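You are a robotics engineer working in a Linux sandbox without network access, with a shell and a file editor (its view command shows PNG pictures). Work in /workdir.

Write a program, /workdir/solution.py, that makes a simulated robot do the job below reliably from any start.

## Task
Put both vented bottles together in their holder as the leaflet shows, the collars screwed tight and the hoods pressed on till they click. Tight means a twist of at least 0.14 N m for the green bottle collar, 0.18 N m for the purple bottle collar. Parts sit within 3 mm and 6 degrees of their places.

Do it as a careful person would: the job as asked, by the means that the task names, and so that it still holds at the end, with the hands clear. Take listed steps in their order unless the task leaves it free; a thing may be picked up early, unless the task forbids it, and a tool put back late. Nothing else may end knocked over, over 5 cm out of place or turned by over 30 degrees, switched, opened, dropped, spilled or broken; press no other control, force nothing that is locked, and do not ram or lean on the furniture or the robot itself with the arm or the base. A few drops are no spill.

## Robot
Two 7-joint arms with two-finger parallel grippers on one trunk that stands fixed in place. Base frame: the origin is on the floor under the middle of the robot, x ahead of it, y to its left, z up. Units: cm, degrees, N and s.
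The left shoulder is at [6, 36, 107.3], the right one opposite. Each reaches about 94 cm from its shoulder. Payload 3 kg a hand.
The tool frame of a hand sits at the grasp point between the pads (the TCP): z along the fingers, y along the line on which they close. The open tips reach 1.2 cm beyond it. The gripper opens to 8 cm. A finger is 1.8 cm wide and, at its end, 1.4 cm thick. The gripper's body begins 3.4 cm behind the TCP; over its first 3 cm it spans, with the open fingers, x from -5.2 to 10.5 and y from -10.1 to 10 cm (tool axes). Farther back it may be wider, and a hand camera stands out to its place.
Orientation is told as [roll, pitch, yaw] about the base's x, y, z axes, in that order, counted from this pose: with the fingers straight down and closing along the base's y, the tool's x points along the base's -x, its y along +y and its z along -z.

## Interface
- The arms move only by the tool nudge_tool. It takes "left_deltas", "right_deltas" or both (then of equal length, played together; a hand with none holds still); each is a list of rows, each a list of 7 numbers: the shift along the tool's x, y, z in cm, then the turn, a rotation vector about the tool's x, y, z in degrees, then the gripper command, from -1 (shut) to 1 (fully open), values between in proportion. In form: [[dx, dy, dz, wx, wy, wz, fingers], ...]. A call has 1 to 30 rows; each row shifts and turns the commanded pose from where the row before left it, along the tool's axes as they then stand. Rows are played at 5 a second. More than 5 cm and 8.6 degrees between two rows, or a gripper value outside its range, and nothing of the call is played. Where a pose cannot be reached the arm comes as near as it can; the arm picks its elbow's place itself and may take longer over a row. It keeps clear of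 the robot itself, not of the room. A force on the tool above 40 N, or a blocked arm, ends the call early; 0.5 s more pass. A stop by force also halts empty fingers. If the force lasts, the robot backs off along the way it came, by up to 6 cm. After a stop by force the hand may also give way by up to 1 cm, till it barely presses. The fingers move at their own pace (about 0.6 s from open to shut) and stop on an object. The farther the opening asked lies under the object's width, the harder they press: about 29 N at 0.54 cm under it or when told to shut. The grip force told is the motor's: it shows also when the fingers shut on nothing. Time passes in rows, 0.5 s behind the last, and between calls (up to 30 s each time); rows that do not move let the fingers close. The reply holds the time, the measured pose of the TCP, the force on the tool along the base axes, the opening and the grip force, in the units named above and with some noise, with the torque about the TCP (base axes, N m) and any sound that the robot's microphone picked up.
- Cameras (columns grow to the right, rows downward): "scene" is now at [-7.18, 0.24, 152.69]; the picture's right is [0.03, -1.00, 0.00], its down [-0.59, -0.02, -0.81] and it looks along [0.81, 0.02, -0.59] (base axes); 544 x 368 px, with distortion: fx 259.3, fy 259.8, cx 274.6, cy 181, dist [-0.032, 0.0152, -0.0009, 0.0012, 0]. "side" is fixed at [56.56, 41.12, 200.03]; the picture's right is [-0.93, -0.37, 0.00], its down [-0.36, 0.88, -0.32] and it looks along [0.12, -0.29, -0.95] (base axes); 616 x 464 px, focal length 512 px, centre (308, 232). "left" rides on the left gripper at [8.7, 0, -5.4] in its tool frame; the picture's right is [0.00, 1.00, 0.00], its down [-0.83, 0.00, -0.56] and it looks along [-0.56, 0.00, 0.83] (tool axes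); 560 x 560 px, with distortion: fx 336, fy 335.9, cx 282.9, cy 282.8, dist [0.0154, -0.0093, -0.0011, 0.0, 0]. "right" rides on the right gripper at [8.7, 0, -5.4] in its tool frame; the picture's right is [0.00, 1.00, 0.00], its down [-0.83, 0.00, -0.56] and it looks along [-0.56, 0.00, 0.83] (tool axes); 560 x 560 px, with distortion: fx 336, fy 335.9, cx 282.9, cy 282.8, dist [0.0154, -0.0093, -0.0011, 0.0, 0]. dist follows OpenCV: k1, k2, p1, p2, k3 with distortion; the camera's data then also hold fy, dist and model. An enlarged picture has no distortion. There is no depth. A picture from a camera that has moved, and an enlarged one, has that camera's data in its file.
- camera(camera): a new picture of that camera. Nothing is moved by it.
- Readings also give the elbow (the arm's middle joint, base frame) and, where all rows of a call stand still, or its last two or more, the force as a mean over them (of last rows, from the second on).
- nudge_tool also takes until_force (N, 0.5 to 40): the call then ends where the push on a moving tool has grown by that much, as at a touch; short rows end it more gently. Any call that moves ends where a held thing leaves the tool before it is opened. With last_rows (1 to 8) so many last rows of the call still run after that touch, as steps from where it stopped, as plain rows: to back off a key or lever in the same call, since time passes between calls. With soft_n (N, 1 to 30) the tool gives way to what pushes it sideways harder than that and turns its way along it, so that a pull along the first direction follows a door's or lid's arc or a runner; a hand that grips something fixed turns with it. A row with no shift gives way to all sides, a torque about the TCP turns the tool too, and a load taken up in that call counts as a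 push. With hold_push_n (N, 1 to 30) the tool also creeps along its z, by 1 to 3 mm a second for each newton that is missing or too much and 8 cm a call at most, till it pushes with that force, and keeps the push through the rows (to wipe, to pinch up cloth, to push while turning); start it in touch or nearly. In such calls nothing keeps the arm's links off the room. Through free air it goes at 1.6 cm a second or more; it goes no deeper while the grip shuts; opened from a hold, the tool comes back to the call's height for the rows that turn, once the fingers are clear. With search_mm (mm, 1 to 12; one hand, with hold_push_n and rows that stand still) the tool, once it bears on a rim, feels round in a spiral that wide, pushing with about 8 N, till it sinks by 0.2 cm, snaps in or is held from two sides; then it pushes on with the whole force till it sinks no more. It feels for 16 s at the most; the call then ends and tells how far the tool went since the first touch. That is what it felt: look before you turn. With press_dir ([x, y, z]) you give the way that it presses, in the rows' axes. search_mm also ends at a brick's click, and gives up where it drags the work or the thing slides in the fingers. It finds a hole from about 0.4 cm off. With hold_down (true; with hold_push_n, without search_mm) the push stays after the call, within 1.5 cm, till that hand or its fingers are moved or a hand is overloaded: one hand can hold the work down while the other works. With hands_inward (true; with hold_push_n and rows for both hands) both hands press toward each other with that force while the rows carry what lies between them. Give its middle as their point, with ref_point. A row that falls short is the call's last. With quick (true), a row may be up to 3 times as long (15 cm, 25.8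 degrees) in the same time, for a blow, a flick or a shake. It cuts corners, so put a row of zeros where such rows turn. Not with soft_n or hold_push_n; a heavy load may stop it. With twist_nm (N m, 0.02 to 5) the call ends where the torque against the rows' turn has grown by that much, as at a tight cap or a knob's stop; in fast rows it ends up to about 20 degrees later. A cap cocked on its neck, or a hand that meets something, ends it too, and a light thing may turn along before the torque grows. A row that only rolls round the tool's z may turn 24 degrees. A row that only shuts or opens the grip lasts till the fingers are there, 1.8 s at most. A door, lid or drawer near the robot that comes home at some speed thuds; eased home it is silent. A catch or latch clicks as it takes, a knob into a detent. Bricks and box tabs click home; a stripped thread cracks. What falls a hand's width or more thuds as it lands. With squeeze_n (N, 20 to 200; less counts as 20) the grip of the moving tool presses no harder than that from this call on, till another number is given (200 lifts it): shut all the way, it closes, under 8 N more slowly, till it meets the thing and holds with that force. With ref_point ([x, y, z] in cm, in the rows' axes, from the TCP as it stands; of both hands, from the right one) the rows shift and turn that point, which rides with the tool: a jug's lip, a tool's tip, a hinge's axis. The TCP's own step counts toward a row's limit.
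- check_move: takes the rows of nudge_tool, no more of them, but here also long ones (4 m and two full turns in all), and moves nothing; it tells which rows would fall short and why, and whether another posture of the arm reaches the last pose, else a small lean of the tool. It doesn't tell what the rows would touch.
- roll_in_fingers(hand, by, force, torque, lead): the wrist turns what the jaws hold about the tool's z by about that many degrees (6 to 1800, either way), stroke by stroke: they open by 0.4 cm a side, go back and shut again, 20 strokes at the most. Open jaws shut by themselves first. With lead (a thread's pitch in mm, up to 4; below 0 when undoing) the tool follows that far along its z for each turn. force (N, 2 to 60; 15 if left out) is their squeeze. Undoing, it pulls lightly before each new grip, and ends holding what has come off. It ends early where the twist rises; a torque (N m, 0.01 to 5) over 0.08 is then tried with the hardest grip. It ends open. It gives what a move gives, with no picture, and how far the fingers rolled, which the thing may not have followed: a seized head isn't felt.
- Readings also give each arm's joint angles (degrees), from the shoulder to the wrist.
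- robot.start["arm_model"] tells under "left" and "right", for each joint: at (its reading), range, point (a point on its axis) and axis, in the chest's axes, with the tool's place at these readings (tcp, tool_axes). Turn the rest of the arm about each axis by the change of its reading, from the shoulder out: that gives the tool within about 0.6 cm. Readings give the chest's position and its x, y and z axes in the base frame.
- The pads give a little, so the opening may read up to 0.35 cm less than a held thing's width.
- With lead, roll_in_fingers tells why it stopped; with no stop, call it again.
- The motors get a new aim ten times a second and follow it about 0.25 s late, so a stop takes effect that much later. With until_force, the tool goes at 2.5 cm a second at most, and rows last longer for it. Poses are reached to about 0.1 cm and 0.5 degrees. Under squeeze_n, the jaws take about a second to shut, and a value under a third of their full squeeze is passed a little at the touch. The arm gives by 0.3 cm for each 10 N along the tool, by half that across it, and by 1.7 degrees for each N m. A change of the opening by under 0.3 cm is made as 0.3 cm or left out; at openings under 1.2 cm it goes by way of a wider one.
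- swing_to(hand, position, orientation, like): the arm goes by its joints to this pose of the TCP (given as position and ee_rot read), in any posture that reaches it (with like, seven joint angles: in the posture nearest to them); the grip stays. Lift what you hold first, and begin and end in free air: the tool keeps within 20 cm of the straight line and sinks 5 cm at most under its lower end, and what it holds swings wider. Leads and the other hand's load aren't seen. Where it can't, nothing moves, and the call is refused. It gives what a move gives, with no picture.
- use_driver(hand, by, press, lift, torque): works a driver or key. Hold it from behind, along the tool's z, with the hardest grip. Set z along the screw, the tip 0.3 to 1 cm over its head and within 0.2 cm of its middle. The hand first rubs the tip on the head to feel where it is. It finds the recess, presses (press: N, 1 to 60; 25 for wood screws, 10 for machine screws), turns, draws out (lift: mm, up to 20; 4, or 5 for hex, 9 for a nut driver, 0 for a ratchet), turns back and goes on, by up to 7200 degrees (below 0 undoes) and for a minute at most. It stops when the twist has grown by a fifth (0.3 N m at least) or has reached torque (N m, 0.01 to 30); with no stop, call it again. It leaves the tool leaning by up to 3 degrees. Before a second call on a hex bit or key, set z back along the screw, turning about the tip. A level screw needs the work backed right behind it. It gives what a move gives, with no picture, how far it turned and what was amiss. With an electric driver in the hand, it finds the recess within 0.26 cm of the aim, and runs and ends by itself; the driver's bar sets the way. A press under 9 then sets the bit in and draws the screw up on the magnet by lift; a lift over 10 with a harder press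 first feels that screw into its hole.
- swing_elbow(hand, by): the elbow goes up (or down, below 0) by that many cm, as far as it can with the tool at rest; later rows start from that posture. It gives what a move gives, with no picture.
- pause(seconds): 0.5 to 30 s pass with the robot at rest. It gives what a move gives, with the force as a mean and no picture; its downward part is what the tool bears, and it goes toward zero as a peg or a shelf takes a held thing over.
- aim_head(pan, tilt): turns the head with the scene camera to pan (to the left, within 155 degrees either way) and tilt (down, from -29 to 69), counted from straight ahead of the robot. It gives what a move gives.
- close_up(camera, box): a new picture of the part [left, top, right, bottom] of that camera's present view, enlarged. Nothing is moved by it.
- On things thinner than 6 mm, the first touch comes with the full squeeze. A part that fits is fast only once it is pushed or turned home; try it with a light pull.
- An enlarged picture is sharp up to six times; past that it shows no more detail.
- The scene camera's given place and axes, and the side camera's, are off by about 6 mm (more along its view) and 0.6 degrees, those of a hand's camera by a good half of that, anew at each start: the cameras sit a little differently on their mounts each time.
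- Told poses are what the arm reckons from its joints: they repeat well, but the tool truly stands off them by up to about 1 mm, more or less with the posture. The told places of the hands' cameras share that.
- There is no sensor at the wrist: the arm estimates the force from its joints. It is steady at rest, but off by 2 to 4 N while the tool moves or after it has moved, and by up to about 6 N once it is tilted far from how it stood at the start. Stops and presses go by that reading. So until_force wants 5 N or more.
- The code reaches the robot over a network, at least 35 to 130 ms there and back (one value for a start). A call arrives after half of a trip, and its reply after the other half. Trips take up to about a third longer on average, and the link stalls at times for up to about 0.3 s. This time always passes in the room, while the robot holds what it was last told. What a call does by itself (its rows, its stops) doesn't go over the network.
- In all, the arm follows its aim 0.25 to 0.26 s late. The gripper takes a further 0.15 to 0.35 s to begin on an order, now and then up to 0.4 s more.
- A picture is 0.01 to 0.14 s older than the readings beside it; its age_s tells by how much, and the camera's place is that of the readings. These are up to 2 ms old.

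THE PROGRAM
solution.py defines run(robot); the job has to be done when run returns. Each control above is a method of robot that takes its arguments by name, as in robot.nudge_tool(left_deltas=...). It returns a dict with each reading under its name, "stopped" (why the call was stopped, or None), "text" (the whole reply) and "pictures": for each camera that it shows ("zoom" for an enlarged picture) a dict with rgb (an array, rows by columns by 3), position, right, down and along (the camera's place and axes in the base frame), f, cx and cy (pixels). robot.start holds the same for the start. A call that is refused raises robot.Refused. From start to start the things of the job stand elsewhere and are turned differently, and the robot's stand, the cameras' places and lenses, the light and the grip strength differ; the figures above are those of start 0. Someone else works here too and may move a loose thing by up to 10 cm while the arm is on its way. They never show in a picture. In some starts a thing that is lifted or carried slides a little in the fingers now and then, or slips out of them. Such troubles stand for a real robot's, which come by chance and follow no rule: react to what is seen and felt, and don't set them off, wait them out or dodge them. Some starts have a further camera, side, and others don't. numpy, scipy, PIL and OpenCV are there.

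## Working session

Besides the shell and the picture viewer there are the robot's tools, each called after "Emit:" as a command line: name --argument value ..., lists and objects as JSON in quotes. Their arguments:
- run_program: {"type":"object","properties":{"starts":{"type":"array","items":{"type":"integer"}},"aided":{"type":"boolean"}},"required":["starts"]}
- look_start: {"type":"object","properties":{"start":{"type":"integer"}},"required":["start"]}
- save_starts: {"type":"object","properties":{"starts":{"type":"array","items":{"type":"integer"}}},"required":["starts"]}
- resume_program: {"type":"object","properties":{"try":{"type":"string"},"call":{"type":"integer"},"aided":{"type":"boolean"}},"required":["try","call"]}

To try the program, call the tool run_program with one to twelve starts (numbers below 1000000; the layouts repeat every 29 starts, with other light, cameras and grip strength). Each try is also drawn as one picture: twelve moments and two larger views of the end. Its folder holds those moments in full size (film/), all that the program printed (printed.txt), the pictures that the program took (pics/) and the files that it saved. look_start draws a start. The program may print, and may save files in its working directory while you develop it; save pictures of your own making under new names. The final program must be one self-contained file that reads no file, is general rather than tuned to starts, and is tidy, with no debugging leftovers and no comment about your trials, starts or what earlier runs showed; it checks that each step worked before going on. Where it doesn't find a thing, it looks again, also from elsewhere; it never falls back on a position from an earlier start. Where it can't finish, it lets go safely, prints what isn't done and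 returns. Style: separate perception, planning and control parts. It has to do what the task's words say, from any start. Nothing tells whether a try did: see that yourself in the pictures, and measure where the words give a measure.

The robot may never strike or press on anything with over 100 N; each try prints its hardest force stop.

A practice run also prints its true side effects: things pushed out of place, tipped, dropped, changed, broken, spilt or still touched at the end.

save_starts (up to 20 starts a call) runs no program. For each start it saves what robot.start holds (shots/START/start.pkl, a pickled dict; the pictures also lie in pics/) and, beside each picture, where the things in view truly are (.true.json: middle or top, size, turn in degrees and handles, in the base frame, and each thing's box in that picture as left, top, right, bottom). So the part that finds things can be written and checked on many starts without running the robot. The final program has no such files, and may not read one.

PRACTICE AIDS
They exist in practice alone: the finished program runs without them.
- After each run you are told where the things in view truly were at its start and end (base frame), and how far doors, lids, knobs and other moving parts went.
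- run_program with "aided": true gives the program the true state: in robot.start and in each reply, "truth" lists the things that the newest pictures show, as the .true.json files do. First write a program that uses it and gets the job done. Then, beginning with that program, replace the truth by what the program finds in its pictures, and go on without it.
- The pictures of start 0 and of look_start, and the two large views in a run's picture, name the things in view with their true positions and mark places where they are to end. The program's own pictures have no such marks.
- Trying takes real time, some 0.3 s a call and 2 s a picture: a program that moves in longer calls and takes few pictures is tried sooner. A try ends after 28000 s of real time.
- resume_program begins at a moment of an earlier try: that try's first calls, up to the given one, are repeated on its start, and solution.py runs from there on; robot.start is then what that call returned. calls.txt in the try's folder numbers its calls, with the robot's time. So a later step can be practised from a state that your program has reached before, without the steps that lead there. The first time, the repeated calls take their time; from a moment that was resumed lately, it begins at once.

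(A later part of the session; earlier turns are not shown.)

```bash
cd /workdir; wc -l src/*.py; cat src/a_head.py src/b_model.py
```

```text
   53 src/a_head.py
  274 src/b_model.py
  570 src/c_see.py
  259 src/d_plan.py
  478 src/e_act.py
 1634 total
"""Assembles two vented baby bottles in their twin holder.

Perception fits models of the parts to pictures from the hand cameras.
Planning picks hand attitudes that are in reach and clear of everything seen.
Control carries out the leaflet's steps and checks each before the next.
Units: cm, degrees, N; base frame unless said otherwise.
"""
import copy
from collections import namedtuple
from contextlib import contextmanager

import cv2
import numpy as np
from scipy import ndimage
from scipy.spatial.transform import Rotation

UP = np.array([0.0, 0.0, 1.0])


def unit(v):
    return v / (np.linalg.norm(v, axis=-1, keepdims=True) + 1e-12)


def turned(rotvec):
    """Rotation matrix of a rotation vector in radians."""
    return Rotation.from_rotvec(rotvec).as_matrix()


def yawed(degrees):
    return turned(np.radians(degrees) * UP)


def angle_between(a, b):
    return float(np.degrees(np.arccos(np.clip(unit(a) @ unit(b), -1, 1))))


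def bearing(v):
    return float(np.degrees(np.arctan2(v[1], v[0])))


def swing(a, b):
    """The least rotation that turns direction a into direction b."""
    return turned(unit(np.cross(a, b + [1e-7, 2e-7, 0])) * np.radians(angle_between(a, b)))


class Trouble(Exception):
    """Something did not go as planned."""


class Lost(Trouble):
    """A part has left the fingers."""


# ----------------------------------------------------------------------------
# What the parts and the hand look like
# ----------------------------------------------------------------------------

PIXEL_ORIGIN = 0.5
MOUNT_SLACK = (0.4, 0.4, 0.4, 0.008, 0.008, 0.008)
VIEW_SLACK = (0.04, 0.04, 0.04, 0.001, 0.001, 0.001)
STANDING = (1.0, 1.0, 0.02, 0.01, 0.01, 0.01)
FLAT = (1.0, 1.0, 0.02, 0.01, 0.01, 8.0)
RESTING = (1.0, 1.0, 0.2, 1.0, 1.0, 0.01)
IN_CUP = (1.0, 1.0, 0.15, 0.7, 0.7, 0.01)
IN_HAND = (0.05, 0.1, 0.6, 1.0, 3.0, 0.01)
SET_ON = (0.3, 0.3, 0.5, 3.0, 3.0, 0.01)
SURE = 0.6
GOOD = 0.4
FAINT = 0.3
WORK_AREA = ((52.0, 96.0), (-58.0, 58.0))

# Hue, its half width, and the saturations at which likeness rises and falls.
PAINTS = {
    "tan": (34, 7, (0.22, 0.36, 1.0, 1.1)),
    "blue": (213, 8, (0.36, 0.48, 1.0, 1.1)),
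    "slate": (208, 10, (0.11, 0.18, 0.34, 0.44)),
    "green": (119, 14, (0.27, 0.40, 1.0, 1.1)),
    "purple": (260, 12, (0.30, 0.42, 1.0, 1.1)),
    "green band": (122, 16, (0.10, 0.28, 1.0, 1.1)),
    "purple band": (258, 14, (0.12, 0.28, 1.0, 1.1)),
    "pale green": (118, 18, (0.07, 0.15, 0.34, 0.48)),
    "pale purple": (260, 14, (0.09, 0.17, 0.36, 0.48)),
}


def block(x, y, z):
    """The eight corners of a box given by three ranges."""
    return np.array([[a, b, c] for a in x for b in y for c in z], float)


PAD = np.array([0.0, 0.0, 0.3])

# One finger in tool axes, y counted from its pad, with a margin all round.
FINGER_BLOCKS = [block((-1.0, 1.0), (-0.08, 1.55), (-0.7, 1.3)),
                 np.vstack([block((-1.05, 1.05), (0.3, 1.9), (-0.7, -0.3)),
                            block((-1.3, 1.3), (0.9, 3.5), (-3.6, -2.6))])]


class Piece:
    """A solid of revolution: a closed line of (radius, height) points round an upright axis."""

    CELL = 0.02

    def __init__(self, profile, at=(0.0, 0.0)):
        self.profile = np.array(profile, float)
        self.at = np.array([*at, 0.0])
        self.radius, self.height = self.profile.max(0)
        self.low = self.profile[:, 1].min()
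        self.levels = np.linspace(0, self.height, 60)
        line = np.linspace(self.profile[:-1], self.profile[1:], 20).reshape(-1, 2)
        self.girths = [line[line[:, 1] > level - 0.7, 0].max() for level in self.levels]
        cells = (self.profile + [0, 0.2]) / self.CELL
        self.solid = np.zeros((int(cells[:, 1].max()) + 12, int(cells[:, 0].max()) + 12), np.uint8)
        cv2.fillPoly(self.solid, [np.round(cells * 8).astype(np.int32)], 1, shift=3)
        self.solid = cv2.erode(self.solid, np.ones((5, 5), np.uint8), borderType=cv2.BORDER_REPLICATE)

    def holds(self, points):
        """Which points, in the part's axes, lie inside the material."""
        q = points - self.at
        column = np.minimum(np.hypot(q[..., 0], q[..., 1]) / self.CELL + 0.5, self.solid.shape[1] - 1)
        row = np.clip((q[..., 2] + 0.2) / self.CELL + 0.5, 0, self.solid.shape[0] - 1)
        return self.solid[row.astype(int), column.astype(int)] > 0

    def hides(self, points, eye):
        """Which points the eye can't see for this piece."""
        way = unit(eye - points)
        to_middle = self.at + UP * (self.low + self.height) / 2 - points
        reach = np.hypot(self.radius, (self.height - self.low) / 2)
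        nearest = np.sum(to_middle * way, -1)
        chord = reach ** 2 - np.sum(to_middle ** 2, -1) + nearest ** 2
        half = np.sqrt(np.maximum(chord, 0))
        first = np.maximum(nearest - half, 0.05)
        last = np.minimum(nearest + half, np.linalg.norm(eye - points, axis=-1))
        tried = last > first
        steps = first[tried, None] + (last - first)[tried, None] * np.linspace(0, 1, 72)
        hidden = np.zeros(len(points), bool)
        hidden[tried] = self.holds(points[tried, None] + steps[..., None] * way[tried, None]).any(1)
        return hidden

    def edges(self, eye, spacing):
        """Points on rings and side lines: place, tangent, rank (2 contour, 1 crease, 0 neither), profile index."""
        found = []
        to_eye = eye - self.at
        facing, distance = np.arctan2(to_eye[1], to_eye[0]), np.hypot(*to_eye[:2])
        count = len(self.profile)
        for i, (r, z) in enumerate(self.profile):
            if r < 0.1:
                continue
            before, after = self.profile[i] - self.profile[i - 1], self.profile[(i + 1) % count] - self.profile[i]
            a = facing + np.linspace(0, 2 * np.pi, max(10, int(2 * np.pi * r / spacing)), endpoint=False)
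            ring = np.stack([r * np.cos(a), r * np.sin(a), np.full_like(a, z)], -1)
            along = np.stack([-np.sin(a), np.cos(a), 0 * a], -1)
            sight = np.stack([distance * np.cos(a - facing) - r, np.full_like(a, to_eye[2] - z)], -1)
            contour = (sight @ (before[::-1] * [1, -1])) * (sight @ (after[::-1] * [1, -1])) < 0
            found.append((ring, along, np.where(contour, 2, angle_between(before, after) > 42), np.full(len(a), i + 0.0)))
            if abs(after[1]) < 0.3:
                continue
            slope = after[0] / after[1]
            cosine = (r + slope * (to_eye[2] - z)) / max(distance, 1e-6)
            if abs(cosine) < 1:
                n = max(2, int(np.linalg.norm(after) / spacing))
                share = (np.arange(n) + 0.5) / n
                for a in facing + np.arccos(cosine) * np.array([1, -1]):
                    spread = np.array([[np.cos(a), np.sin(a), 0], [0, 0, 1]])
                    found.append(((self.profile[i] + share[:, None] * after) @ spread,
                                  np.tile(unit(after @ spread), (n, 1)), np.full(n, 2), i + share))
        points, along, rank, index = (np.concatenate(column) for column in zip(*found))
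        return points + self.at, along, rank, index

    def hulls(self):
        """Sets of points whose convex hulls make up the piece."""
        a = np.linspace(0, 2 * np.pi, 48, endpoint=False)
        r, z = self.profile[:, :1], self.profile[:, 1:]
        rings = np.stack([r * np.cos(a), r * np.sin(a), z + 0 * a], -1) + self.at
        return np.concatenate([rings, np.roll(rings, 1, 0)], 1)


class Plate:
    """A flat rectangle with round corners."""

    def __init__(self, length, width, corner, height, inset=0.0):
        self.core = np.array([length / 2 - corner, width / 2 - corner])
        self.corner, self.height, self.inset, self.radius = corner, height, inset, width / 2

    def border(self, spacing):
        """Points round the foot of the plate and the outward directions there."""
        points, outward = [], []
        for quarter, signs in enumerate([(1, 1), (-1, 1), (-1, -1), (1, -1)]):
            a = (quarter + np.linspace(0, 1, 2 + int(1.6 * self.corner / spacing))) * np.pi / 2
            arc = np.stack([np.cos(a), np.sin(a)], -1)
            length = 2 * self.core[quarter % 2]
            run = np.arange(spacing, length, spacing)[:, None] * [-arc[-1, 1], arc[-1, 0]]
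            bend = self.core * signs + self.corner * arc
            points += [bend, bend[-1] + run]
            outward += [arc, np.tile(arc[-1], (len(run), 1))]
        return (np.pad(np.vstack(v), ((0, 0), (0, 1))) for v in (points, outward))

    def beyond(self, points):
        """How far points lie outside the border, seen from above; inside is negative."""
        q = np.abs(points[..., :2]) - self.core
        return np.linalg.norm(np.maximum(q, 0), axis=-1) + np.minimum(q.max(-1), 0) - self.corner

    def hides(self, points, eye):
        return np.zeros(len(points), bool)

    def edges(self, eye, spacing):
        points, outward = self.border(2 * spacing)
        far = np.sum((eye - points) * outward, -1) < 0
        points = np.where(far[:, None], points + self.height * UP, points - self.inset * outward)
        return points, np.cross(UP, outward), np.zeros(len(far), int), -1.0 - far

    def hulls(self):
        points, outward = self.border(1.0)
        return np.vstack([points - self.inset * outward, points + self.height * UP])[None]


class Shape:
    """A kind of thing: its pieces and paint.

    mark is the height and radius of the painted bulk. band names the two profile
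    points between which alone a clear bottle is painted.
    """

    def __init__(self, pieces, paint, mark, band=None):
        self.pieces, self.paint, self.mark, self.band = pieces, paint, mark, band
        self.radius = max(p.radius for p in pieces)
        self.height = max(p.height for p in pieces)


def bottle_shape(neck, height, colour):
    body = neck + 0.6
    profile = [(0, 0), (body - 0.2, 0), (body, 0.2), (body + 0.03, height - 3.83), (body + 0.04, height - 3.13),
               (neck, height - 1.9), (neck, height), (0, height)]
    return Shape([Piece(profile)], colour + " band", (height - 4.0, body), band=(3, 4))


def vent_shape(neck, length, tube):
    """The vent, with its tube or, where that is hidden, without."""
    knob = neck - 1.05
    stem = [(0, 0), (0.38, 0), (0.38, length - 2.4)] if tube else [(0, length - 2.4)]
    head = [(neck - 0.72, length - 2.4), (neck - 0.38, length - 1.9), (neck - 0.38, length - 1.5), (neck, length - 1.5),
            (neck, length - 1.3), (knob, length - 1.3), (knob, length - 0.25), (knob - 0.2, length), (0, length)]
    return Shape([Piece(stem + head)], "blue", (length - 1.3, neck))


def teat_shape(neck):
    profile = [(0, 0), (neck, 0), (neck, 0.25), (neck - 0.55, 0.25), (neck - 0.55, 1.5), (neck - 0.85, 2.0),
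               (0.6, 2.5), (0.52, 3.0), (0.62, 3.5), (0.5, 3.9), (0, 4.1)]
    return Shape([Piece(profile)], "tan", (1.2, neck))


def collar_shape(neck, colour):
    profile = [(neck + 0.15, 0), (neck + 0.5, 0), (neck + 0.5, 1.6), (neck + 0.15, 1.6), (neck + 0.15, 2.1),
               (neck + 0.05, 2.2), (neck - 0.46, 2.2), (neck - 0.46, 1.6), (neck + 0.1, 1.55)]
    return Shape([Piece(profile)], colour, (1.2, neck + 0.5))


def hood_shape(neck, colour):
    profile = [(0, 0), (neck + 0.48, 0), (neck + 0.48, 2.17), (neck - 0.21, 4.16), (neck - 0.61, 4.46), (0, 4.46)]
    return Shape([Piece(profile)], "pale " + colour, (2.2, neck + 0.5))


def holder_shape():
    cups = [Piece([(bore, CUP_FLOOR + 0.05), (bore + 0.58, CUP_FLOOR + 0.05), (bore + 0.58, 3.59), (bore + 0.19, 3.64),
                   (bore, 3.2)], at=(along, 0)) for bore, along in ((2.9, -CUP_APART / 2), (2.4, CUP_APART / 2))]
    return Shape([Plate(18.95, 8.32, 2.6, 0.75, 0.05), *cups], "tan", (1.8, 6.0))


def rack_shape(post_at, post_height):
    post = Piece([(0, RACK_FLOOR), (0.82, RACK_FLOOR), (0.82, post_height), (0, post_height)], at=post_at)
    return Shape([Plate(24.95, 17.0, 1.5, 1.15, 0.2), post], "slate", (0.5, 9.0))


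class Part:
    """One part of a kit and how it is handled.

    hold is the height of the grip above the part's foot and width the part's width there.
    seat is the height of its foot above the bottle's when set on, and clear how far it
    has to rise from there to be free. body is where it was last seen.
    """

    def __init__(self, kit, kind, shape, hold, width, seat, clear, held_shape=None):
        self.kit, self.kind, self.shape, self.held_shape = kit, kind, shape, held_shape or shape
        self.hold, self.width, self.seat, self.clear = hold, width, seat, clear
        self.name = f"{kit.colour} {kind}"
        self.body = None
        self.placed = self.fast = False


class Kit:
    """The parts of one bottle, in the leaflet's order, and their rack."""

    def __init__(self, colour, neck, height, tight, cup, post_at):
        self.colour, self.tight, self.cup = colour, tight, np.array([cup, 0, CUP_FLOOR])
        length = height - 1.9
        self.bottle = Part(self, "bottle", bottle_shape(neck, height, colour), height - 0.7, 2 * neck, 0.0, 2.9)
        self.vent = Part(self, "vent", vent_shape(neck, length, False), length + 0.1, 2 * neck - 2.1, 3.4,
                         height - 3.4, vent_shape(neck, length, True))
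        self.teat = Part(self, "teat", teat_shape(neck), 1.65, 2 * neck - 1.1, height + 0.2, 1.3)
        self.collar = Part(self, "collar", collar_shape(neck, colour), 1.8, 2 * neck + 1.0, height - 0.7, 4.8)
        self.hood = Part(self, "hood", hood_shape(neck, colour), 1.8, 2 * neck + 0.96, height + 0.5, 3.6)
        self.parts = [self.bottle, self.vent, self.teat, self.collar, self.hood]
        self.rack_shape = rack_shape(post_at, height - 3.4)
        self.rack = None
        self.tried = []

    def turning_point(self):
        """Where the pads hold the collar to turn it, with the palm just clear of the teat."""
        return self.bottle.body.at(self.bottle.shape.height + 0.85)


def make_kits():
    """The short bottle comes first at each step, since the tall one would stand in the hand's way."""
    return [Kit("purple", 1.7, 10.5, 0.18, cup=CUP_APART / 2, post_at=(8.5, 4.5)),
            Kit("green", 2.2, 13.5, 0.14, cup=-CUP_APART / 2, post_at=(-8.5, 4.5))]


COUNTER = 91.0
RACK_FLOOR = 0.4
VENT_ON_POST = 1.3
CUP_FLOOR = 0.8
CUP_APART = 10.35
SCREWED_DOWN = 0.5
SQUASH = {"bottle": 0.97, "vent": 0.975, "collar": 1.0, "hood": 1.0}
HOLDER = holder_shape()
```

```bash
cd /workdir; cat src/d_plan.py
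```

```text
# ----------------------------------------------------------------------------
# Planning
# ----------------------------------------------------------------------------

FINGERS_DOWN = np.diag([-1.0, 1.0, -1.0])
CAMERA = np.array([8.7, 0.0, -5.4])
CAMERA_SIGHT = np.array([-0.56, 0.0, 0.83])
YAWS = np.arange(-85, 101, 5)
LEANS = (15, 20, 25, 30, 35)
ROOM = 1.1
FINGERTIP = np.array([0.7, 0.0, 1.2])
FINGER_BOXES = [((-0.9, 0.9), (0, 1.4), (-0.8, 1.2)), ((-1.1, 1.1), (0.5, 2.8), (-3.4, -1.8))]
HAND_BOXES = [((-1.9, 1.9), (-10.1, 10.1), (-4.4, -3.4)), ((-3.2, 3.2), (-10.2, 10.2), (-9.0, -5.5)),
              ((-5.2, -3.0), (-1.5, 1.5), (-8.2, -4.6)), ((3.0, 9.6), (-1.4, 1.4), (-7.5, -4.8)),
              ((9.6, 10.7), (-1.4, 1.4), (-7.5, -6.6)), ((-4.5, 4.5), (-3.0, 3.0), (-17.0, -10.0))]

Screwing = namedtuple("Screwing", "steady held turner axes angle lift")


def attitude(yaw, lean):
    """Tool axes with the fingers leaning outward by lean, in the direction yaw."""
    return Rotation.from_euler("yz", [-lean, yaw], degrees=True).as_matrix() @ FINGERS_DOWN


def tool_at(pad, axes):
    """The tool's pose with the middle of its pads at a point."""
    return Body(None, pad - axes @ PAD, axes)


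def shifted(pose, shift):
    return Body(pose.shape, pose.place + shift, pose.axes)


def heading(pose):
    """The level direction in which a leaning hand points."""
    return unit(np.cross(pose.axes[:, 1], UP))


def backed(pose, distance):
    return shifted(pose, -distance * heading(pose))


def beside(bottle, height, axes):
    """The pose at which the fingertips just reach round a bottle at this height."""
    return backed(Body(None, [*bottle.at(height - bottle.place[2])[:2], height], axes), 0.8)


def way_in(pose):
    """The poses by which a level hand comes from in front of the counter to just before this one."""
    return [shifted(backed(pose, 22), 2.0 * UP), shifted(backed(pose, 11), 1.0 * UP), backed(pose, 5)]


def raised_to(pose, height):
    return shifted(pose, max(height - pose.place[2], 0) * UP)


def box_points(x, y, z, step=1.2):
    """Points over a box."""
    axes = [np.linspace(low, high, 2 + int((high - low) / step)) for low, high in (x, y, z)]
    points = np.stack(np.meshgrid(*axes), -1).reshape(-1, 3)
    return points[np.any((points == points.min(0)) | (points == points.max(0)), 1)]


def hand_boxes(opening):
    """The boxes that hold the fingers and the rest of the hand, as ranges along the tool's axes."""
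    fingers = [(x, tuple(sorted(side * (opening / 2 + edge) for edge in y)), z)
               for x, y, z in FINGER_BOXES for side in (1, -1)]
    return fingers + HAND_BOXES


def hand_points(opening):
    """Points over the hand, in tool axes."""
    return np.vstack([box_points(*box, step=1.8 if box[2][0] < -4 else 0.8) for box in hand_boxes(opening)])


def hand_distances(points, pose, opening):
    """How far points lie from a hand at this pose."""
    local = pose.local(points)
    ranges = np.array(hand_boxes(opening))
    return np.min([np.linalg.norm(local - np.clip(local, *box.T), axis=-1) for box in ranges], 0)


def outside(sideways, above):
    """Distance from a solid, given the distances beyond its side and above its top."""
    return np.hypot(np.maximum(sideways, 0), np.maximum(above, 0)) + np.minimum(np.maximum(sideways, above), 0)


def distances(points, body):
    """How far points lie from a body."""
    local = body.local(points)
    found = []
    for piece in body.shape.pieces:
        if isinstance(piece, Plate):
            beyond = piece.beyond(local)
            found += [outside(np.abs(beyond + 0.25) - 0.3, local[..., 2] - piece.height - 0.1),
                      outside(beyond, local[..., 2] - RACK_FLOOR)]
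        else:
            q = local - piece.at
            found.append(outside(np.hypot(q[..., 0], q[..., 1]) - np.interp(q[..., 2], piece.levels, piece.girths),
                                 np.maximum(q[..., 2] - piece.height, -q[..., 2])))
    return np.min(found, 0)


def spare_reach(shoulder, pose):
    """How much farther the arm could stretch at this pose of the tool."""
    way = pose.place - 20.7 * pose.axis - shoulder
    along = way @ pose.axis
    return 71.9 - np.hypot(along, np.linalg.norm(way - along * pose.axis) - 8.8)


class Planner:
    """Chooses attitudes of the hand that are in reach and clear of the things in the world."""

    def __init__(self, world):
        self.world = world

    def merits(self, arm, poses, opening, obstacles):
        """How good each pose is; it can't be used where this is below 0."""
        world = self.world
        points = np.array([pose.world(hand_points(opening)) for pose in poses])
        height = points[..., 2] - world.counter
        room = np.min([height] + [distances(points, body) for body in obstacles], (0, 2))
        behind = np.zeros(len(poses))
        for rack in (kit.rack for kit in world.kits if kit.rack is not None):
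            local = rack.local(points)
            past = np.where(np.abs(local[..., 0]) < 20, local[..., 1] - 8.5 - height / 2.5, -1)
            behind = np.maximum(behind, past.max(1))
        reach = np.array([spare_reach(arm.shoulder, pose) for pose in poses])
        askew = arm.sign * np.array([bearing(heading(pose)) - bearing(pose.place - arm.shoulder) for pose in poses])
        comfort = np.minimum(room, 0.5) * 4 + np.minimum(room, 2.0) + np.minimum(reach, 3.0) / 2 - np.abs(askew) / 100
        return np.where((room > 0.1) & (reach > 0.7) & (askew < 112), np.maximum(comfort + 3 - behind, 0.01), -1.0)

    def grips(self, arm, part, body, lean, touched):
        """For every yaw, the pose that holds a part standing as body does, and its merit."""
        tip = swing(UP, body.axis)
        poses = [tool_at(body.at(part.hold), tip @ attitude(yaw, lean)) for yaw in YAWS]
        return poses, self.merits(arm, poses, part.width + ROOM, self.world.bodies(*touched))

    def pick(self, arms, part):
        """The arm and the pose with which to take a part, such that it can also be set in its place."""
        world, best = self.world, (0.0, None, None)
        under = world.stack(part.kit) if np.linalg.norm(part.body.place - world.seat(part).place) < 3 else []
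        for arm in arms:
            for lean in LEANS:
                poses, at_pick = self.grips(arm, part, part.body, lean, [part.body, *under])
                _, at_seat = self.grips(arm, part, world.seat(part), lean, [part.body, *world.stack(part.kit)])
                if min(at_pick.max(), at_seat.max()) > 0:
                    merit = at_pick.max() + at_seat.max() - abs(lean - 20) / 25
                    merit += 3 * (arm.shoulder[1] * (part.body.place[1] - world.holder.place[1]) > 0)
                    best = max(best, (merit, arm, poses[at_pick.argmax()]), key=first_of)
        if best[1] is None:
            raise Trouble(f"no hand can take the {part.name}")
        return best[1:]

    def put(self, arm, part, goal, touched):
        """The pose that brings a held part to stand as goal does."""
        upright = swing(part.body.axis, goal.axis) @ arm.pose.axes
        facing = bearing(-upright[:, 0])
        poses = [self.bring(arm.pose, part, goal, turned(np.radians(yaw - facing) * goal.axis) @ upright) for yaw in YAWS]
        merits = self.merits(arm, poses, part.width + ROOM, self.world.bodies(part.body, *touched))
        if merits.max() < 0:
            raise Trouble(f"the {part.name} can't be set down as it is held")
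        return poses[merits.argmax()]

    @staticmethod
    def bring(tool, part, goal, axes):
        """The pose near these axes that brings a held part to stand as goal does."""
        turn = axes @ tool.axes.T
        turn = swing(turn @ part.body.axis, goal.axis) @ turn
        return Body(None, goal.place + turn @ (tool.place - part.body.place), turn @ tool.axes)

    def turning_grips(self, arm, collar, lean, lift):
        """For every yaw, the pose that holds a collar on its raised bottle, and its merit."""
        kit = collar.kit
        poses = [tool_at(kit.turning_point() + lift * UP, attitude(yaw, lean)) for yaw in YAWS]
        return poses, self.merits(arm, poses, collar.width + ROOM, self.world.bodies(*self.world.stack(kit)))

    @staticmethod
    def best_stroke(poses, merits):
        """Of the clockwise strokes through these poses, the best one's merit, first pose and angle."""
        best = (0.0, None, 0)
        for first in np.flatnonzero(merits > 0):
            for last in range(max(first - 16, 0), first - 2):
                angle = YAWS[first] - YAWS[last]
                worst = merits[last:first + 1].min()
                if worst > 0 and worst + np.log(angle) > best[0]:
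                    best = (worst + np.log(angle), poses[first], angle)
        return best

    def steadying_grips(self, arm, kit, lift):
        """The poses, with their merits, that hold a kit's raised bottle from the front."""
        bottle, stack, grips = kit.bottle.body, self.world.stack(kit), []
        obstacles = self.world.bodies(*stack) + [shifted(body, lift * UP) for body in stack]
        opening = 2 * (bottle.shape.radius + ROOM)
        height = self.world.counter + min(CUP_FLOOR + lift + bottle.shape.height - 2.9, 9.7)
        for yaw in range(-45, 66, 5):
            if arm.sign * (yaw - bearing(bottle.place - arm.shoulder)) > 57:
                continue
            for lean in (74, 69, 65):
                pose = beside(bottle, height, attitude(yaw, lean))
                merit = self.merits(arm, [backed(pose, back) for back in (0, 3, 7, 11)], opening, obstacles).min()
                if merit > 0:
                    grips.append((merit, pose))
                    break
        return grips

    def screwing(self, arms, collar, failed):
        """How one hand steadies a bottle while the other turns its collar, other than in the ways that failed.

        The bottle is raised a little in its cup only if the hands have no room otherwise.
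        """
        kit, options = collar.kit, []
        hand = hand_points(collar.width + ROOM)
        for lift in (0.0, 2.2):
            for steady, turner in (arms, arms[::-1]):
                shunned = [heading(plan.held) for plan in failed if plan.steady is steady and plan.lift == lift]
                holds = [(merit, held) for merit, held in self.steadying_grips(steady, kit, lift)
                         if all(angle_between(heading(held), way) > 7 for way in shunned)]
                for lean in range(0, 21, 5):
                    poses, merits = self.turning_grips(turner, collar, lean, lift)
                    points = np.array([pose.world(hand) for pose in poses])[merits > 0]
                    for held_merit, held in holds if len(points) else ():
                        room = np.zeros(len(poses))
                        room[merits > 0] = hand_distances(points, held, 2 * kit.bottle.shape.radius).min(1)
                        merit, first, angle = self.best_stroke(poses, (room > 0.5) * (merits + 3 * np.minimum(room, 1.2)))
                        if merit > 0:
                            options.append((merit + held_merit, Screwing(steady, held, turner, first.axes, angle, lift)))
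            if options:
                return max(options, key=first_of)[1]
        if failed:
            return failed[0]
        raise Trouble(f"the hands have no room to tighten the {collar.name}")

    def pressing(self, arms, hood):
        """The arm and the pose at which its shut fingertips touch the top of a hood."""
        top, options = hood.body.at(hood.shape.height), []
        obstacles = self.world.bodies(*self.world.stack(hood.kit))
        for arm in arms:
            for lean in (5, 10, *LEANS):
                poses = [Body(None, top - axes @ FINGERTIP, axes) for axes in (attitude(yaw, lean) for yaw in YAWS)]
                merits = self.merits(arm, [shifted(pose, -UP) for pose in poses], 0.0, obstacles)
                if merits.max() > 0:
                    options.append((merits.max() - lean / 15 + 2 * arm.working, arm, poses[merits.argmax()]))
        if not options:
            raise Trouble(f"no hand can press the {hood.name}")
        return max(options, key=first_of)[1:]

    def viewpoint(self, arm, target, yaw, lean, distance, lowest):
        """A pose in reach, no lower than lowest, from which the hand's camera faces a point."""
        for more in range(0, 40, 5):
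            axes = attitude(yaw, lean + more)
            sight = axes @ CAMERA_SIGHT
            place = target - distance * sight - axes @ CAMERA
            pose = raised_to(Body(None, place, axes), lowest)
            if spare_reach(arm.shoulder, pose) > 1.5:
                return pose
        raise Trouble("a place to look from is out of reach")
```

```bash
cd /workdir; cat src/e_act.py
```

```text
# ----------------------------------------------------------------------------
# Control
# ----------------------------------------------------------------------------

THREAD = 1000


class Link:
    """The robot's latest readings and the clicks that it has heard."""

    def __init__(self, robot):
        self.robot, self.readings, self.clicks = robot, robot.start, 0

    def nudge(self, **arguments):
        try:
            self.readings = self.robot.nudge_tool(**arguments)
        except self.robot.Refused as refusal:
            raise Trouble(f"a move was refused: {refusal}") from refusal
        self.clicks += any(line.startswith("heard") and "snap" in line for line in self.readings["text"].splitlines())
        return self.readings


class Arm:
    """One arm with its gripper and camera."""

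    def __init__(self, link, side):
        self.link, self.side = link, side
        self.sign = 1 if side == "left" else -1
        start = link.readings
        self.mount = Mount(start["pictures"][side])
        chest = np.array(start["chest axes"], float).T
        self.shoulder = np.array(start["chest position"]) + chest @ start["arm_model"][side]["point"][0]
        self.fingers = 1.0
        self.load = None
        self.working = False

    def reading(self, name):
        return np.array(self.link.readings[f"{self.side}_{name}"], float)

    @property
    def pose(self):
        axes = Rotation.from_euler("xyz", self.reading("ee_rot"), degrees=True).as_matrix() @ FINGERS_DOWN
        return Body(None, self.reading("position"), axes)

    @property
    def opening(self):
        return float(self.reading("grip_width"))

    def play(self, rows, **options):
        """Plays rows of shift and turn with the fingers as they are; returns why it stopped, if it did."""
        before = self.pose
        rows = [[*map(float, row), self.fingers] for row in rows]
        reply = self.link.nudge(**{f"{self.side}_deltas": rows}, **options)
        if self.load is not None:
            self.load.body = self.load.body.carried(before, self.pose)
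        if "out of reach" in reply["text"]:
            raise Trouble("a pose was out of reach")
        return reply["stopped"]

    def move(self, *poses, step=4.0, **options):
        """Goes through the poses in straight lines; returns why it stopped, if it did."""
        rows, now = [], self.pose
        for pose in poses:
            turn = Rotation.from_matrix(now.axes.T @ pose.axes).as_rotvec()
            count = int(max(np.linalg.norm(pose.place - now.place) / step, np.degrees(np.linalg.norm(turn)) / 8)) + 1
            for i in range(count):
                axes = now.axes @ turned(turn * i / count)
                rows.append([*((pose.place - now.place) @ axes / count), *np.degrees(turn / count)])
            now = pose
        for first in range(0, len(rows), 30):
            stopped = self.play(rows[first:first + 30], **options)
            if stopped:
                return stopped
        return None

    def go(self, *poses, within=0.3, **options):
        """Goes through the poses and ends within this distance of the last."""
        goal = poses[-1]
        for _ in range(5):
            stopped = self.move(*poses, **options)
            self.check_load()
            if stopped and "held thing" not in stopped:
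                raise Trouble(f"the {self.side} hand met something")
            now = self.pose
            askew = Rotation.from_matrix(now.axes.T @ goal.axes).magnitude()
            if max(np.linalg.norm(now.place - goal.place), 8 * askew) < within:
                return
            poses = [raised_to(goal, now.place[2]), goal] if stopped else [goal]
        if np.linalg.norm(now.place - goal.place) > within + 0.3:
            raise Trouble(f"the {self.side} hand does not get there")

    def rest(self):
        self.play(np.zeros((2, 6)))

    def holds(self, part):
        return self.reading("gripper_force") > 0.9 and 0.5 * part.width < self.opening < part.width + 0.4

    def check_load(self):
        part = self.load
        if part is not None and not self.holds(part):
            self.rest()
            if not self.holds(part):
                self.load = None
                raise Lost(f"the {part.name} slipped out of the fingers")

    def open_to(self, width, **options):
        self.fingers = float(np.clip(width / 4 - 1, -1, 1))
        self.play(np.zeros((1, 6)), **options)

    def twist(self, point):
        """The torque on the tool about the upright through a point."""
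        lever = (self.pose.place - point) / 100
        return self.reading("ft_torque")[2] + np.cross(lever, self.reading("wrist_force"))[2]

    def look(self):
        picture = self.link.robot.camera(camera=self.side)["pictures"][self.side]
        return View(picture, self.mount, (self.pose, self.opening))


class Job:
    """Carries out the leaflet's steps."""

    def __init__(self, robot):
        self.world = World()
        self.planner = Planner(self.world)
        self.link = Link(robot)
        self.arms = [Arm(self.link, "left"), Arm(self.link, "right")]

    # Getting about

    def travel_height(self, arm):
        """The tool's height at which it and its load pass over everything."""
        if arm.load is None:
            return self.world.top() + 2.8
        hangs = max(arm.pose.place[2] - arm.load.body.place[2], 1.3)
        return self.world.top(arm.load.body) + 2.0 + hangs

    def pass_over(self, arm, pose, **options):
        """Goes up and over everything to a pose, or to above it if it is low."""
        height = self.travel_height(arm)
        arm.go(raised_to(arm.pose, height), raised_to(pose, height), **options)

    def travel(self, arm, pose, **options):
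        """Passes over to a pose once the other arm has made way."""
        for other in self.arms:
            if other is not arm and other.working:
                self.park(other)
        arm.working = True
        self.pass_over(arm, pose, **options)

    def resting_pose(self, arm):
        return Body(None, [48, 38 * arm.sign, self.world.counter + 27], attitude(0, 15))

    def park(self, arm):
        self.pass_over(arm, self.resting_pose(arm), within=1.0)
        arm.working = False

    def look_from(self, arm, target, yaw, lean, distance):
        pose = self.planner.viewpoint(arm, np.array(target, float), yaw, lean, distance, self.travel_height(arm))
        self.travel(arm, pose, within=0.2)
        return arm.look()

    # Finding things

    def survey(self):
        """Finds the parts, racks and holder, and how each hand's camera sits."""
        world = self.world
        for arm in self.arms:
            views = [self.look_from(arm, (73, 24 * arm.sign, world.counter + 5), 0, 0, 34)]
            found = self.find_loose(views)
            marks = [part.body for part in found if part.kind in ("teat", "collar", "hood")]
            if len(marks) < 2:
                continue
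            middle = np.mean([body.place for body in marks], 0) + 4 * UP
            for yaw, lean in ((-55, 5), (-15, 28), (45, 15), (10, -12)):
                views.append(self.look_from(arm, middle, yaw * arm.sign, lean, 31))
            world.counter += calibrate(marks, views, world.bodies(*marks)).moved[-1]
            self.find_loose(views)
            for kit in world.kits:
                if kit.vent in found or kit.rack is None and kit.vent.body is not None:
                    world.find_rack(kit, views)
            world.find_holder(views)

    def find_loose(self, views):
        """Notes the loose parts that the views show well and that lie on their side; returns them."""
        found = []
        for part in sorted(self.world.parts, key=lambda part: part.kind in ("bottle", "vent")):
            body, quality = self.world.find_standing(part, views)
            if quality > GOOD and body.place[1] * views[0].place[1] > 0:
                part.body = body
                found.append(part)
        return found

    def search(self, arm, near, found):
        """Looks at a place and then all over the counter till found(view) holds."""
        z = self.world.counter + 4
        spots = [(*near[:2], z)] + [(75, y * arm.sign, z) for y in (8, 30)]
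        for spot in spots:
            for yaw, lean in ((-20, 5), (25, 10)):
                if found(self.look_from(arm, spot, yaw * arm.sign, lean, 32)):
                    return True
        return False

    def find_part(self, arm, part):
        def found(view):
            body, quality = self.world.find_standing(part, [view])
            if quality > GOOD:
                part.body = body
            return quality > GOOD

        near = np.array([73, 20 * arm.sign]) if part.body is None else part.body.place
        part.body = None
        if not self.search(arm, near, found):
            raise Trouble(f"the {part.name} is not to be found")

    def find_holder(self, arm):
        near = np.array([75, 0]) if self.world.holder is None else self.world.holder.place
        if not self.search(arm, near, lambda view: self.world.find_holder([view])):
            raise Trouble("the holder is not to be found")

    # Taking and setting down

    def take(self, part):
        """Grips a part where it stands and lifts it; returns the arm."""
        world = self.world
        arm, pose = self.planner.pick(self.arms, part)
        back = -0.4 * max(self.travel_height(arm) - pose.place[2] - 8, 0) * unit(-pose.axes[:, 0] * [1, 1, 0])
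        arm.fingers = min((part.width + ROOM) / 4 - 1, 1)
        self.travel(arm, shifted(pose, back), within=0.2)
        over = part.shape.height - part.hold + 2.5
        for lift in (over, 0.0, 0.0):
            old = part.body
            if not world.see_again(part, arm.look()):
                raise Trouble(f"the {part.name} has been moved")
            pose = tool_at(part.body.at(part.hold), pose.axes)
            if np.linalg.norm(part.body.place - old.place) > 0.5:
                raise Trouble(f"the {part.name} has shifted")
            if np.linalg.norm(arm.pose.place - pose.place) < 0.12:
                break
            goal = shifted(pose, lift * UP)
            arm.go(raised_to(goal, arm.pose.place[2]), goal, within=0.1, step=2.0, until_force=10)
        self.grip(arm, part)
        part.body = Body(part.held_shape, part.body.place, part.body.axes)
        arm.load = part
        arm.go(shifted(arm.pose, (part.clear + 0.8 if part.kind == "vent" else 2.0) * UP), step=1.5)
        return arm

    def grip(self, arm, part):
        if part.kind == "teat":
            arm.open_to(part.width - 0.33, squeeze_n=200)
            arm.rest()
        else:
            arm.open_to(0, squeeze_n=60 if part.kind == "collar" else 25)
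        if not arm.holds(part):
            raise Trouble(f"the fingers did not shut on the {part.name}")

    def let_go(self, arm, part):
        arm.load = None
        arm.open_to(part.width + ROOM)
        part.body = part.body.reshaped(part.shape)

    def see_seat(self, part, view):
        if part.kind == "bottle":
            return self.world.see_holder(view)
        return self.world.see_stack(part.kit, view)

    def lower(self, arm, pose):
        """Goes straight down to a pose and a little past it till the load bears; returns how far short it ends."""
        for force in (6, 9):
            stopped = arm.move(shifted(pose, -0.25 * UP), step=0.3, until_force=force)
            short = arm.pose.place[2] - pose.place[2]
            if not stopped or short < 0.3:
                break
        return short

    def set_in(self, arm, part):
        """Carries a held part over its place, lines it up by sight and sets it in."""
        world, planner = self.world, self.planner
        hover = (part.clear + 1.0) * UP
        pose = None
        for _ in range(7):
            if pose is None:
                pose = planner.put(arm, part, world.seat(part), world.stack(part.kit))
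                self.travel(arm, shifted(pose, hover), within=0.2)
            view = arm.look()
            if not world.see_held(part, view):
                raise Trouble(f"the {part.name} does not show in the hand")
            if not self.see_seat(part, view):
                self.find_holder(arm)
                pose = None
                continue
            pose = planner.bring(arm.pose, part, world.seat(part), pose.axes)
            goal = shifted(pose, hover)
            if np.linalg.norm(arm.pose.place - goal.place) > 0.5:
                arm.go(raised_to(goal, arm.pose.place[2]), goal, within=0.1, step=2.0)
                continue
            near = shifted(pose, min(part.clear + 0.4, 3.3 if part.kind == "bottle" else 1.7) * UP)
            arm.go(raised_to(near, arm.pose.place[2]), within=0.1)
            short = np.inf if arm.move(near, step=1.0, until_force=8) else self.lower(arm, pose)
            print("   short %.2f" % short, arm.reading("wrist_force"))
            if short < 0.4:
                return
            arm.go(goal, within=0.1, step=1.5)
        raise Trouble(f"the {part.name} does not go in")

    def check_seated(self, arm, part):
        """Backs off from a part that has been let go and sees that it sits in its place."""
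        arm.go(shifted(arm.pose, 3.0 * UP), within=0.2, step=2.0)
        aside, high, tilt = self.world.see_seated(part, arm.look())
        print("   seated", part.name, "aside %.2f high %.2f tilt %.1f" % (aside, high, tilt))
        part.placed = aside < 0.4 and abs(high) < 0.3 and tilt < 6
        if not part.placed:
            raise Trouble(f"the {part.name} does not sit in its place")

    def place(self, part):
        """Takes a part, sets it in its place and sees that it sits there."""
        arm = self.take(part)
        clicks = self.link.clicks
        self.set_in(arm, part)
        self.let_go(arm, part)
        part.fast = part.kind != "collar" and (part.kind != "hood" or self.link.clicks > clicks)
        self.check_seated(arm, part)

    # Screwing and pressing

    def press_home(self, hood):
        """Presses on a hood with the shut fingertips till it clicks."""
        arm, pose = self.planner.pressing(self.arms, hood)
        self.travel(arm, pose, within=0.2)
        arm.open_to(0, squeeze_n=20)
        arm.go(shifted(pose, 0.5 * UP), within=0.1, step=1.5, until_force=10)
        clicks, idle = self.link.clicks, arm.reading("wrist_force")[2]
        for row in range(12):
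            arm.play([[*(-0.25 * UP @ arm.pose.axes), 0, 0, 0]])
            print("   press %.2f" % (arm.pose.place[2] - pose.place[2]), arm.reading("wrist_force"), self.link.clicks - clicks)
            if self.link.clicks > clicks or arm.reading("wrist_force")[2] - idle > 31:
                break
        hood.fast = self.link.clicks > clicks
        arm.go(shifted(pose, 1.0 * UP), step=1.0)
        arm.open_to(hood.width + ROOM)
        self.check_seated(arm, hood)
        if not hood.fast:
            raise Trouble(f"the {hood.name} has not clicked")

    def centre_on(self, arm, collar, axes, lift):
        """Lines up the open hand by sight with a collar on its bottle, this high above the grip."""
        for _ in range(2):
            if not self.world.see_collar(collar, arm.look()):
                raise Trouble(f"the {collar.name} is not where it was")
            goal = tool_at(collar.kit.turning_point() + lift * UP, axes)
            if np.linalg.norm(arm.pose.place - goal.place) > 0.1:
                arm.go(raised_to(goal, arm.pose.place[2]), goal, within=0.1, step=1.5, until_force=10)

    @contextmanager
    def raising(self, plan, collar):
        """The turning hand holds a bottle raised by its collar; afterwards it sets it down and opens."""
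        arm = plan.turner
        lowest = arm.pose.place[2]
        try:
            if plan.lift:
                self.grip(arm, collar)
                arm.go(shifted(arm.pose, plan.lift * UP), within=0.1, step=1.0)
            yield
        finally:
            if plan.lift and arm.holds(collar):
                self.lower(arm, shifted(arm.pose, (lowest - arm.pose.place[2]) * UP))
            arm.open_to(collar.width + ROOM)

    @contextmanager
    def steadying(self, plan, bottle):
        """The steadying hand comes in from the front and holds a bottle; afterwards it leaves the same way."""
        arm, held = plan.steady, beside(bottle.body, plan.held.place[2], plan.held.axes)
        wide = 2 * (bottle.shape.radius + ROOM)
        try:
            arm.fingers = wide / 4 - 1
            arm.go(*way_in(held), within=0.2)
            arm.go(held, within=0.1, step=1.5, until_force=8)
            arm.open_to(0, squeeze_n=25)
            if abs(arm.opening - 2 * bottle.shape.radius) > 0.6:
                raise Trouble(f"the fingers did not shut on the {bottle.name}")
            yield
        finally:
            arm.open_to(wide)
            behind = [pose for pose in way_in(held)[::-1] if (pose.place - arm.pose.place) @ heading(held) < 0]
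            arm.go(*behind, self.resting_pose(arm), within=1.0, step=3.0)

    def stroke(self, plan, kit, angle):
        """Turns the gripped collar clockwise, at most by this angle; returns the twist that it then takes."""
        arm, point = plan.turner, kit.turning_point()
        first, slack = arm.pose, (arm.twist(point), plan.steady.twist(point))
        down = -UP @ first.axes
        creeping, twist = 0, 0.0
        while (left := angle - (bearing(heading(first)) - bearing(heading(arm.pose)))) > 1 and twist < kit.tight + 0.15:
            turn, count = (min(left, 1.5), 1) if creeping else (left, int(left / 5) + 1)
            rows = [[0, 0, 0, *(down * turn / count)]] * count + [np.zeros(6)] * 2
            options = {} if creeping else {"twist_nm": kit.tight + 0.1}
            stopped = arm.play(rows, ref_point=PAD.tolist(), **options)
            twists = np.array([arm.twist(point), plan.steady.twist(point)]) - slack
            twist = (twists[0] - twists[1]) / 2
            print("   stroke %.1f of %.1f" % (turn, left), twists, plan.steady.reading("wrist_force"), bool(stopped))
            creeping = 4 if stopped or twist > kit.tight / 2 else max(creeping - 1, 0)
        return twist

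    def wind_down(self, plan, collar):
        """Turns a collar down its thread, stroke by stroke, till it is tight."""
        arm, kit = plan.turner, collar.kit
        start = arm.pose
        for _ in range(THREAD // plan.angle + 1):
            arm.go(start, within=0.15, step=2.0)
            arm.open_to(0, squeeze_n=22)
            if abs(arm.opening - collar.width) > 0.5:
                raise Trouble(f"the fingers did not shut on the {collar.name}")
            if self.stroke(plan, kit, plan.angle) >= kit.tight + 0.15:
                return
            arm.open_to(collar.width + ROOM)
        raise Trouble(f"the {collar.name} does not get tight")

    def screw(self, collar):
        """Screws a collar tight with one hand while the other holds its bottle."""
        kit = collar.kit
        plan = self.planner.screwing(self.arms, collar, kit.tried)
        kit.tried.append(plan)
        arm = plan.turner
        print("plan", plan.steady.side, "%.0f" % bearing(heading(plan.held)), "turn %.0f" % bearing(heading(Body(None, UP, plan.axes))), plan.angle, plan.lift)
        arm.fingers = (collar.width + ROOM) / 4 - 1
        self.travel(arm, tool_at(kit.turning_point(), plan.axes), within=0.2)
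        self.centre_on(arm, collar, plan.axes, 3.0)
        self.centre_on(arm, collar, plan.axes, 0.0)
        with self.raising(plan, collar), self.steadying(plan, kit.bottle):
            arm.open_to(collar.width + ROOM)
            self.wind_down(plan, collar)
        collar.fast = True
        collar.seat -= SCREWED_DOWN
        self.check_seated(arm, collar)

    # The whole job

    def next_step(self):
        """The first of the leaflet's steps that is not done, and its part."""
        for parts in zip(*(kit.parts for kit in self.world.kits)):
            for part in parts:
                if not part.placed:
                    return self.place, part
                if not part.fast:
                    return self.screw if part.kind == "collar" else self.press_home, part
        return None

    def recover(self, part):
        arm = next(arm for arm in self.arms if arm.working)
        if arm.load is not None:
            raise Trouble("still holding")
        arm.open_to(max(part.width + ROOM, arm.opening))
        self.travel(arm, arm.pose)
        if not part.placed:
            self.find_part(arm, part)

    def work(self):
        troubles = 0
        while (step := self.next_step()) and troubles < 3:
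            action, part = step
            try:
                action(part)
            except Trouble as trouble:
                print("Trouble:", trouble)
                troubles += 1
                self.recover(part)
        for arm in self.arms:
            if arm.working:
                self.park(arm)


def run(robot):
    try:
        job = Job(robot)
        job.survey()
        job.work()
    except Trouble as trouble:
        print("Not done:", trouble)
```

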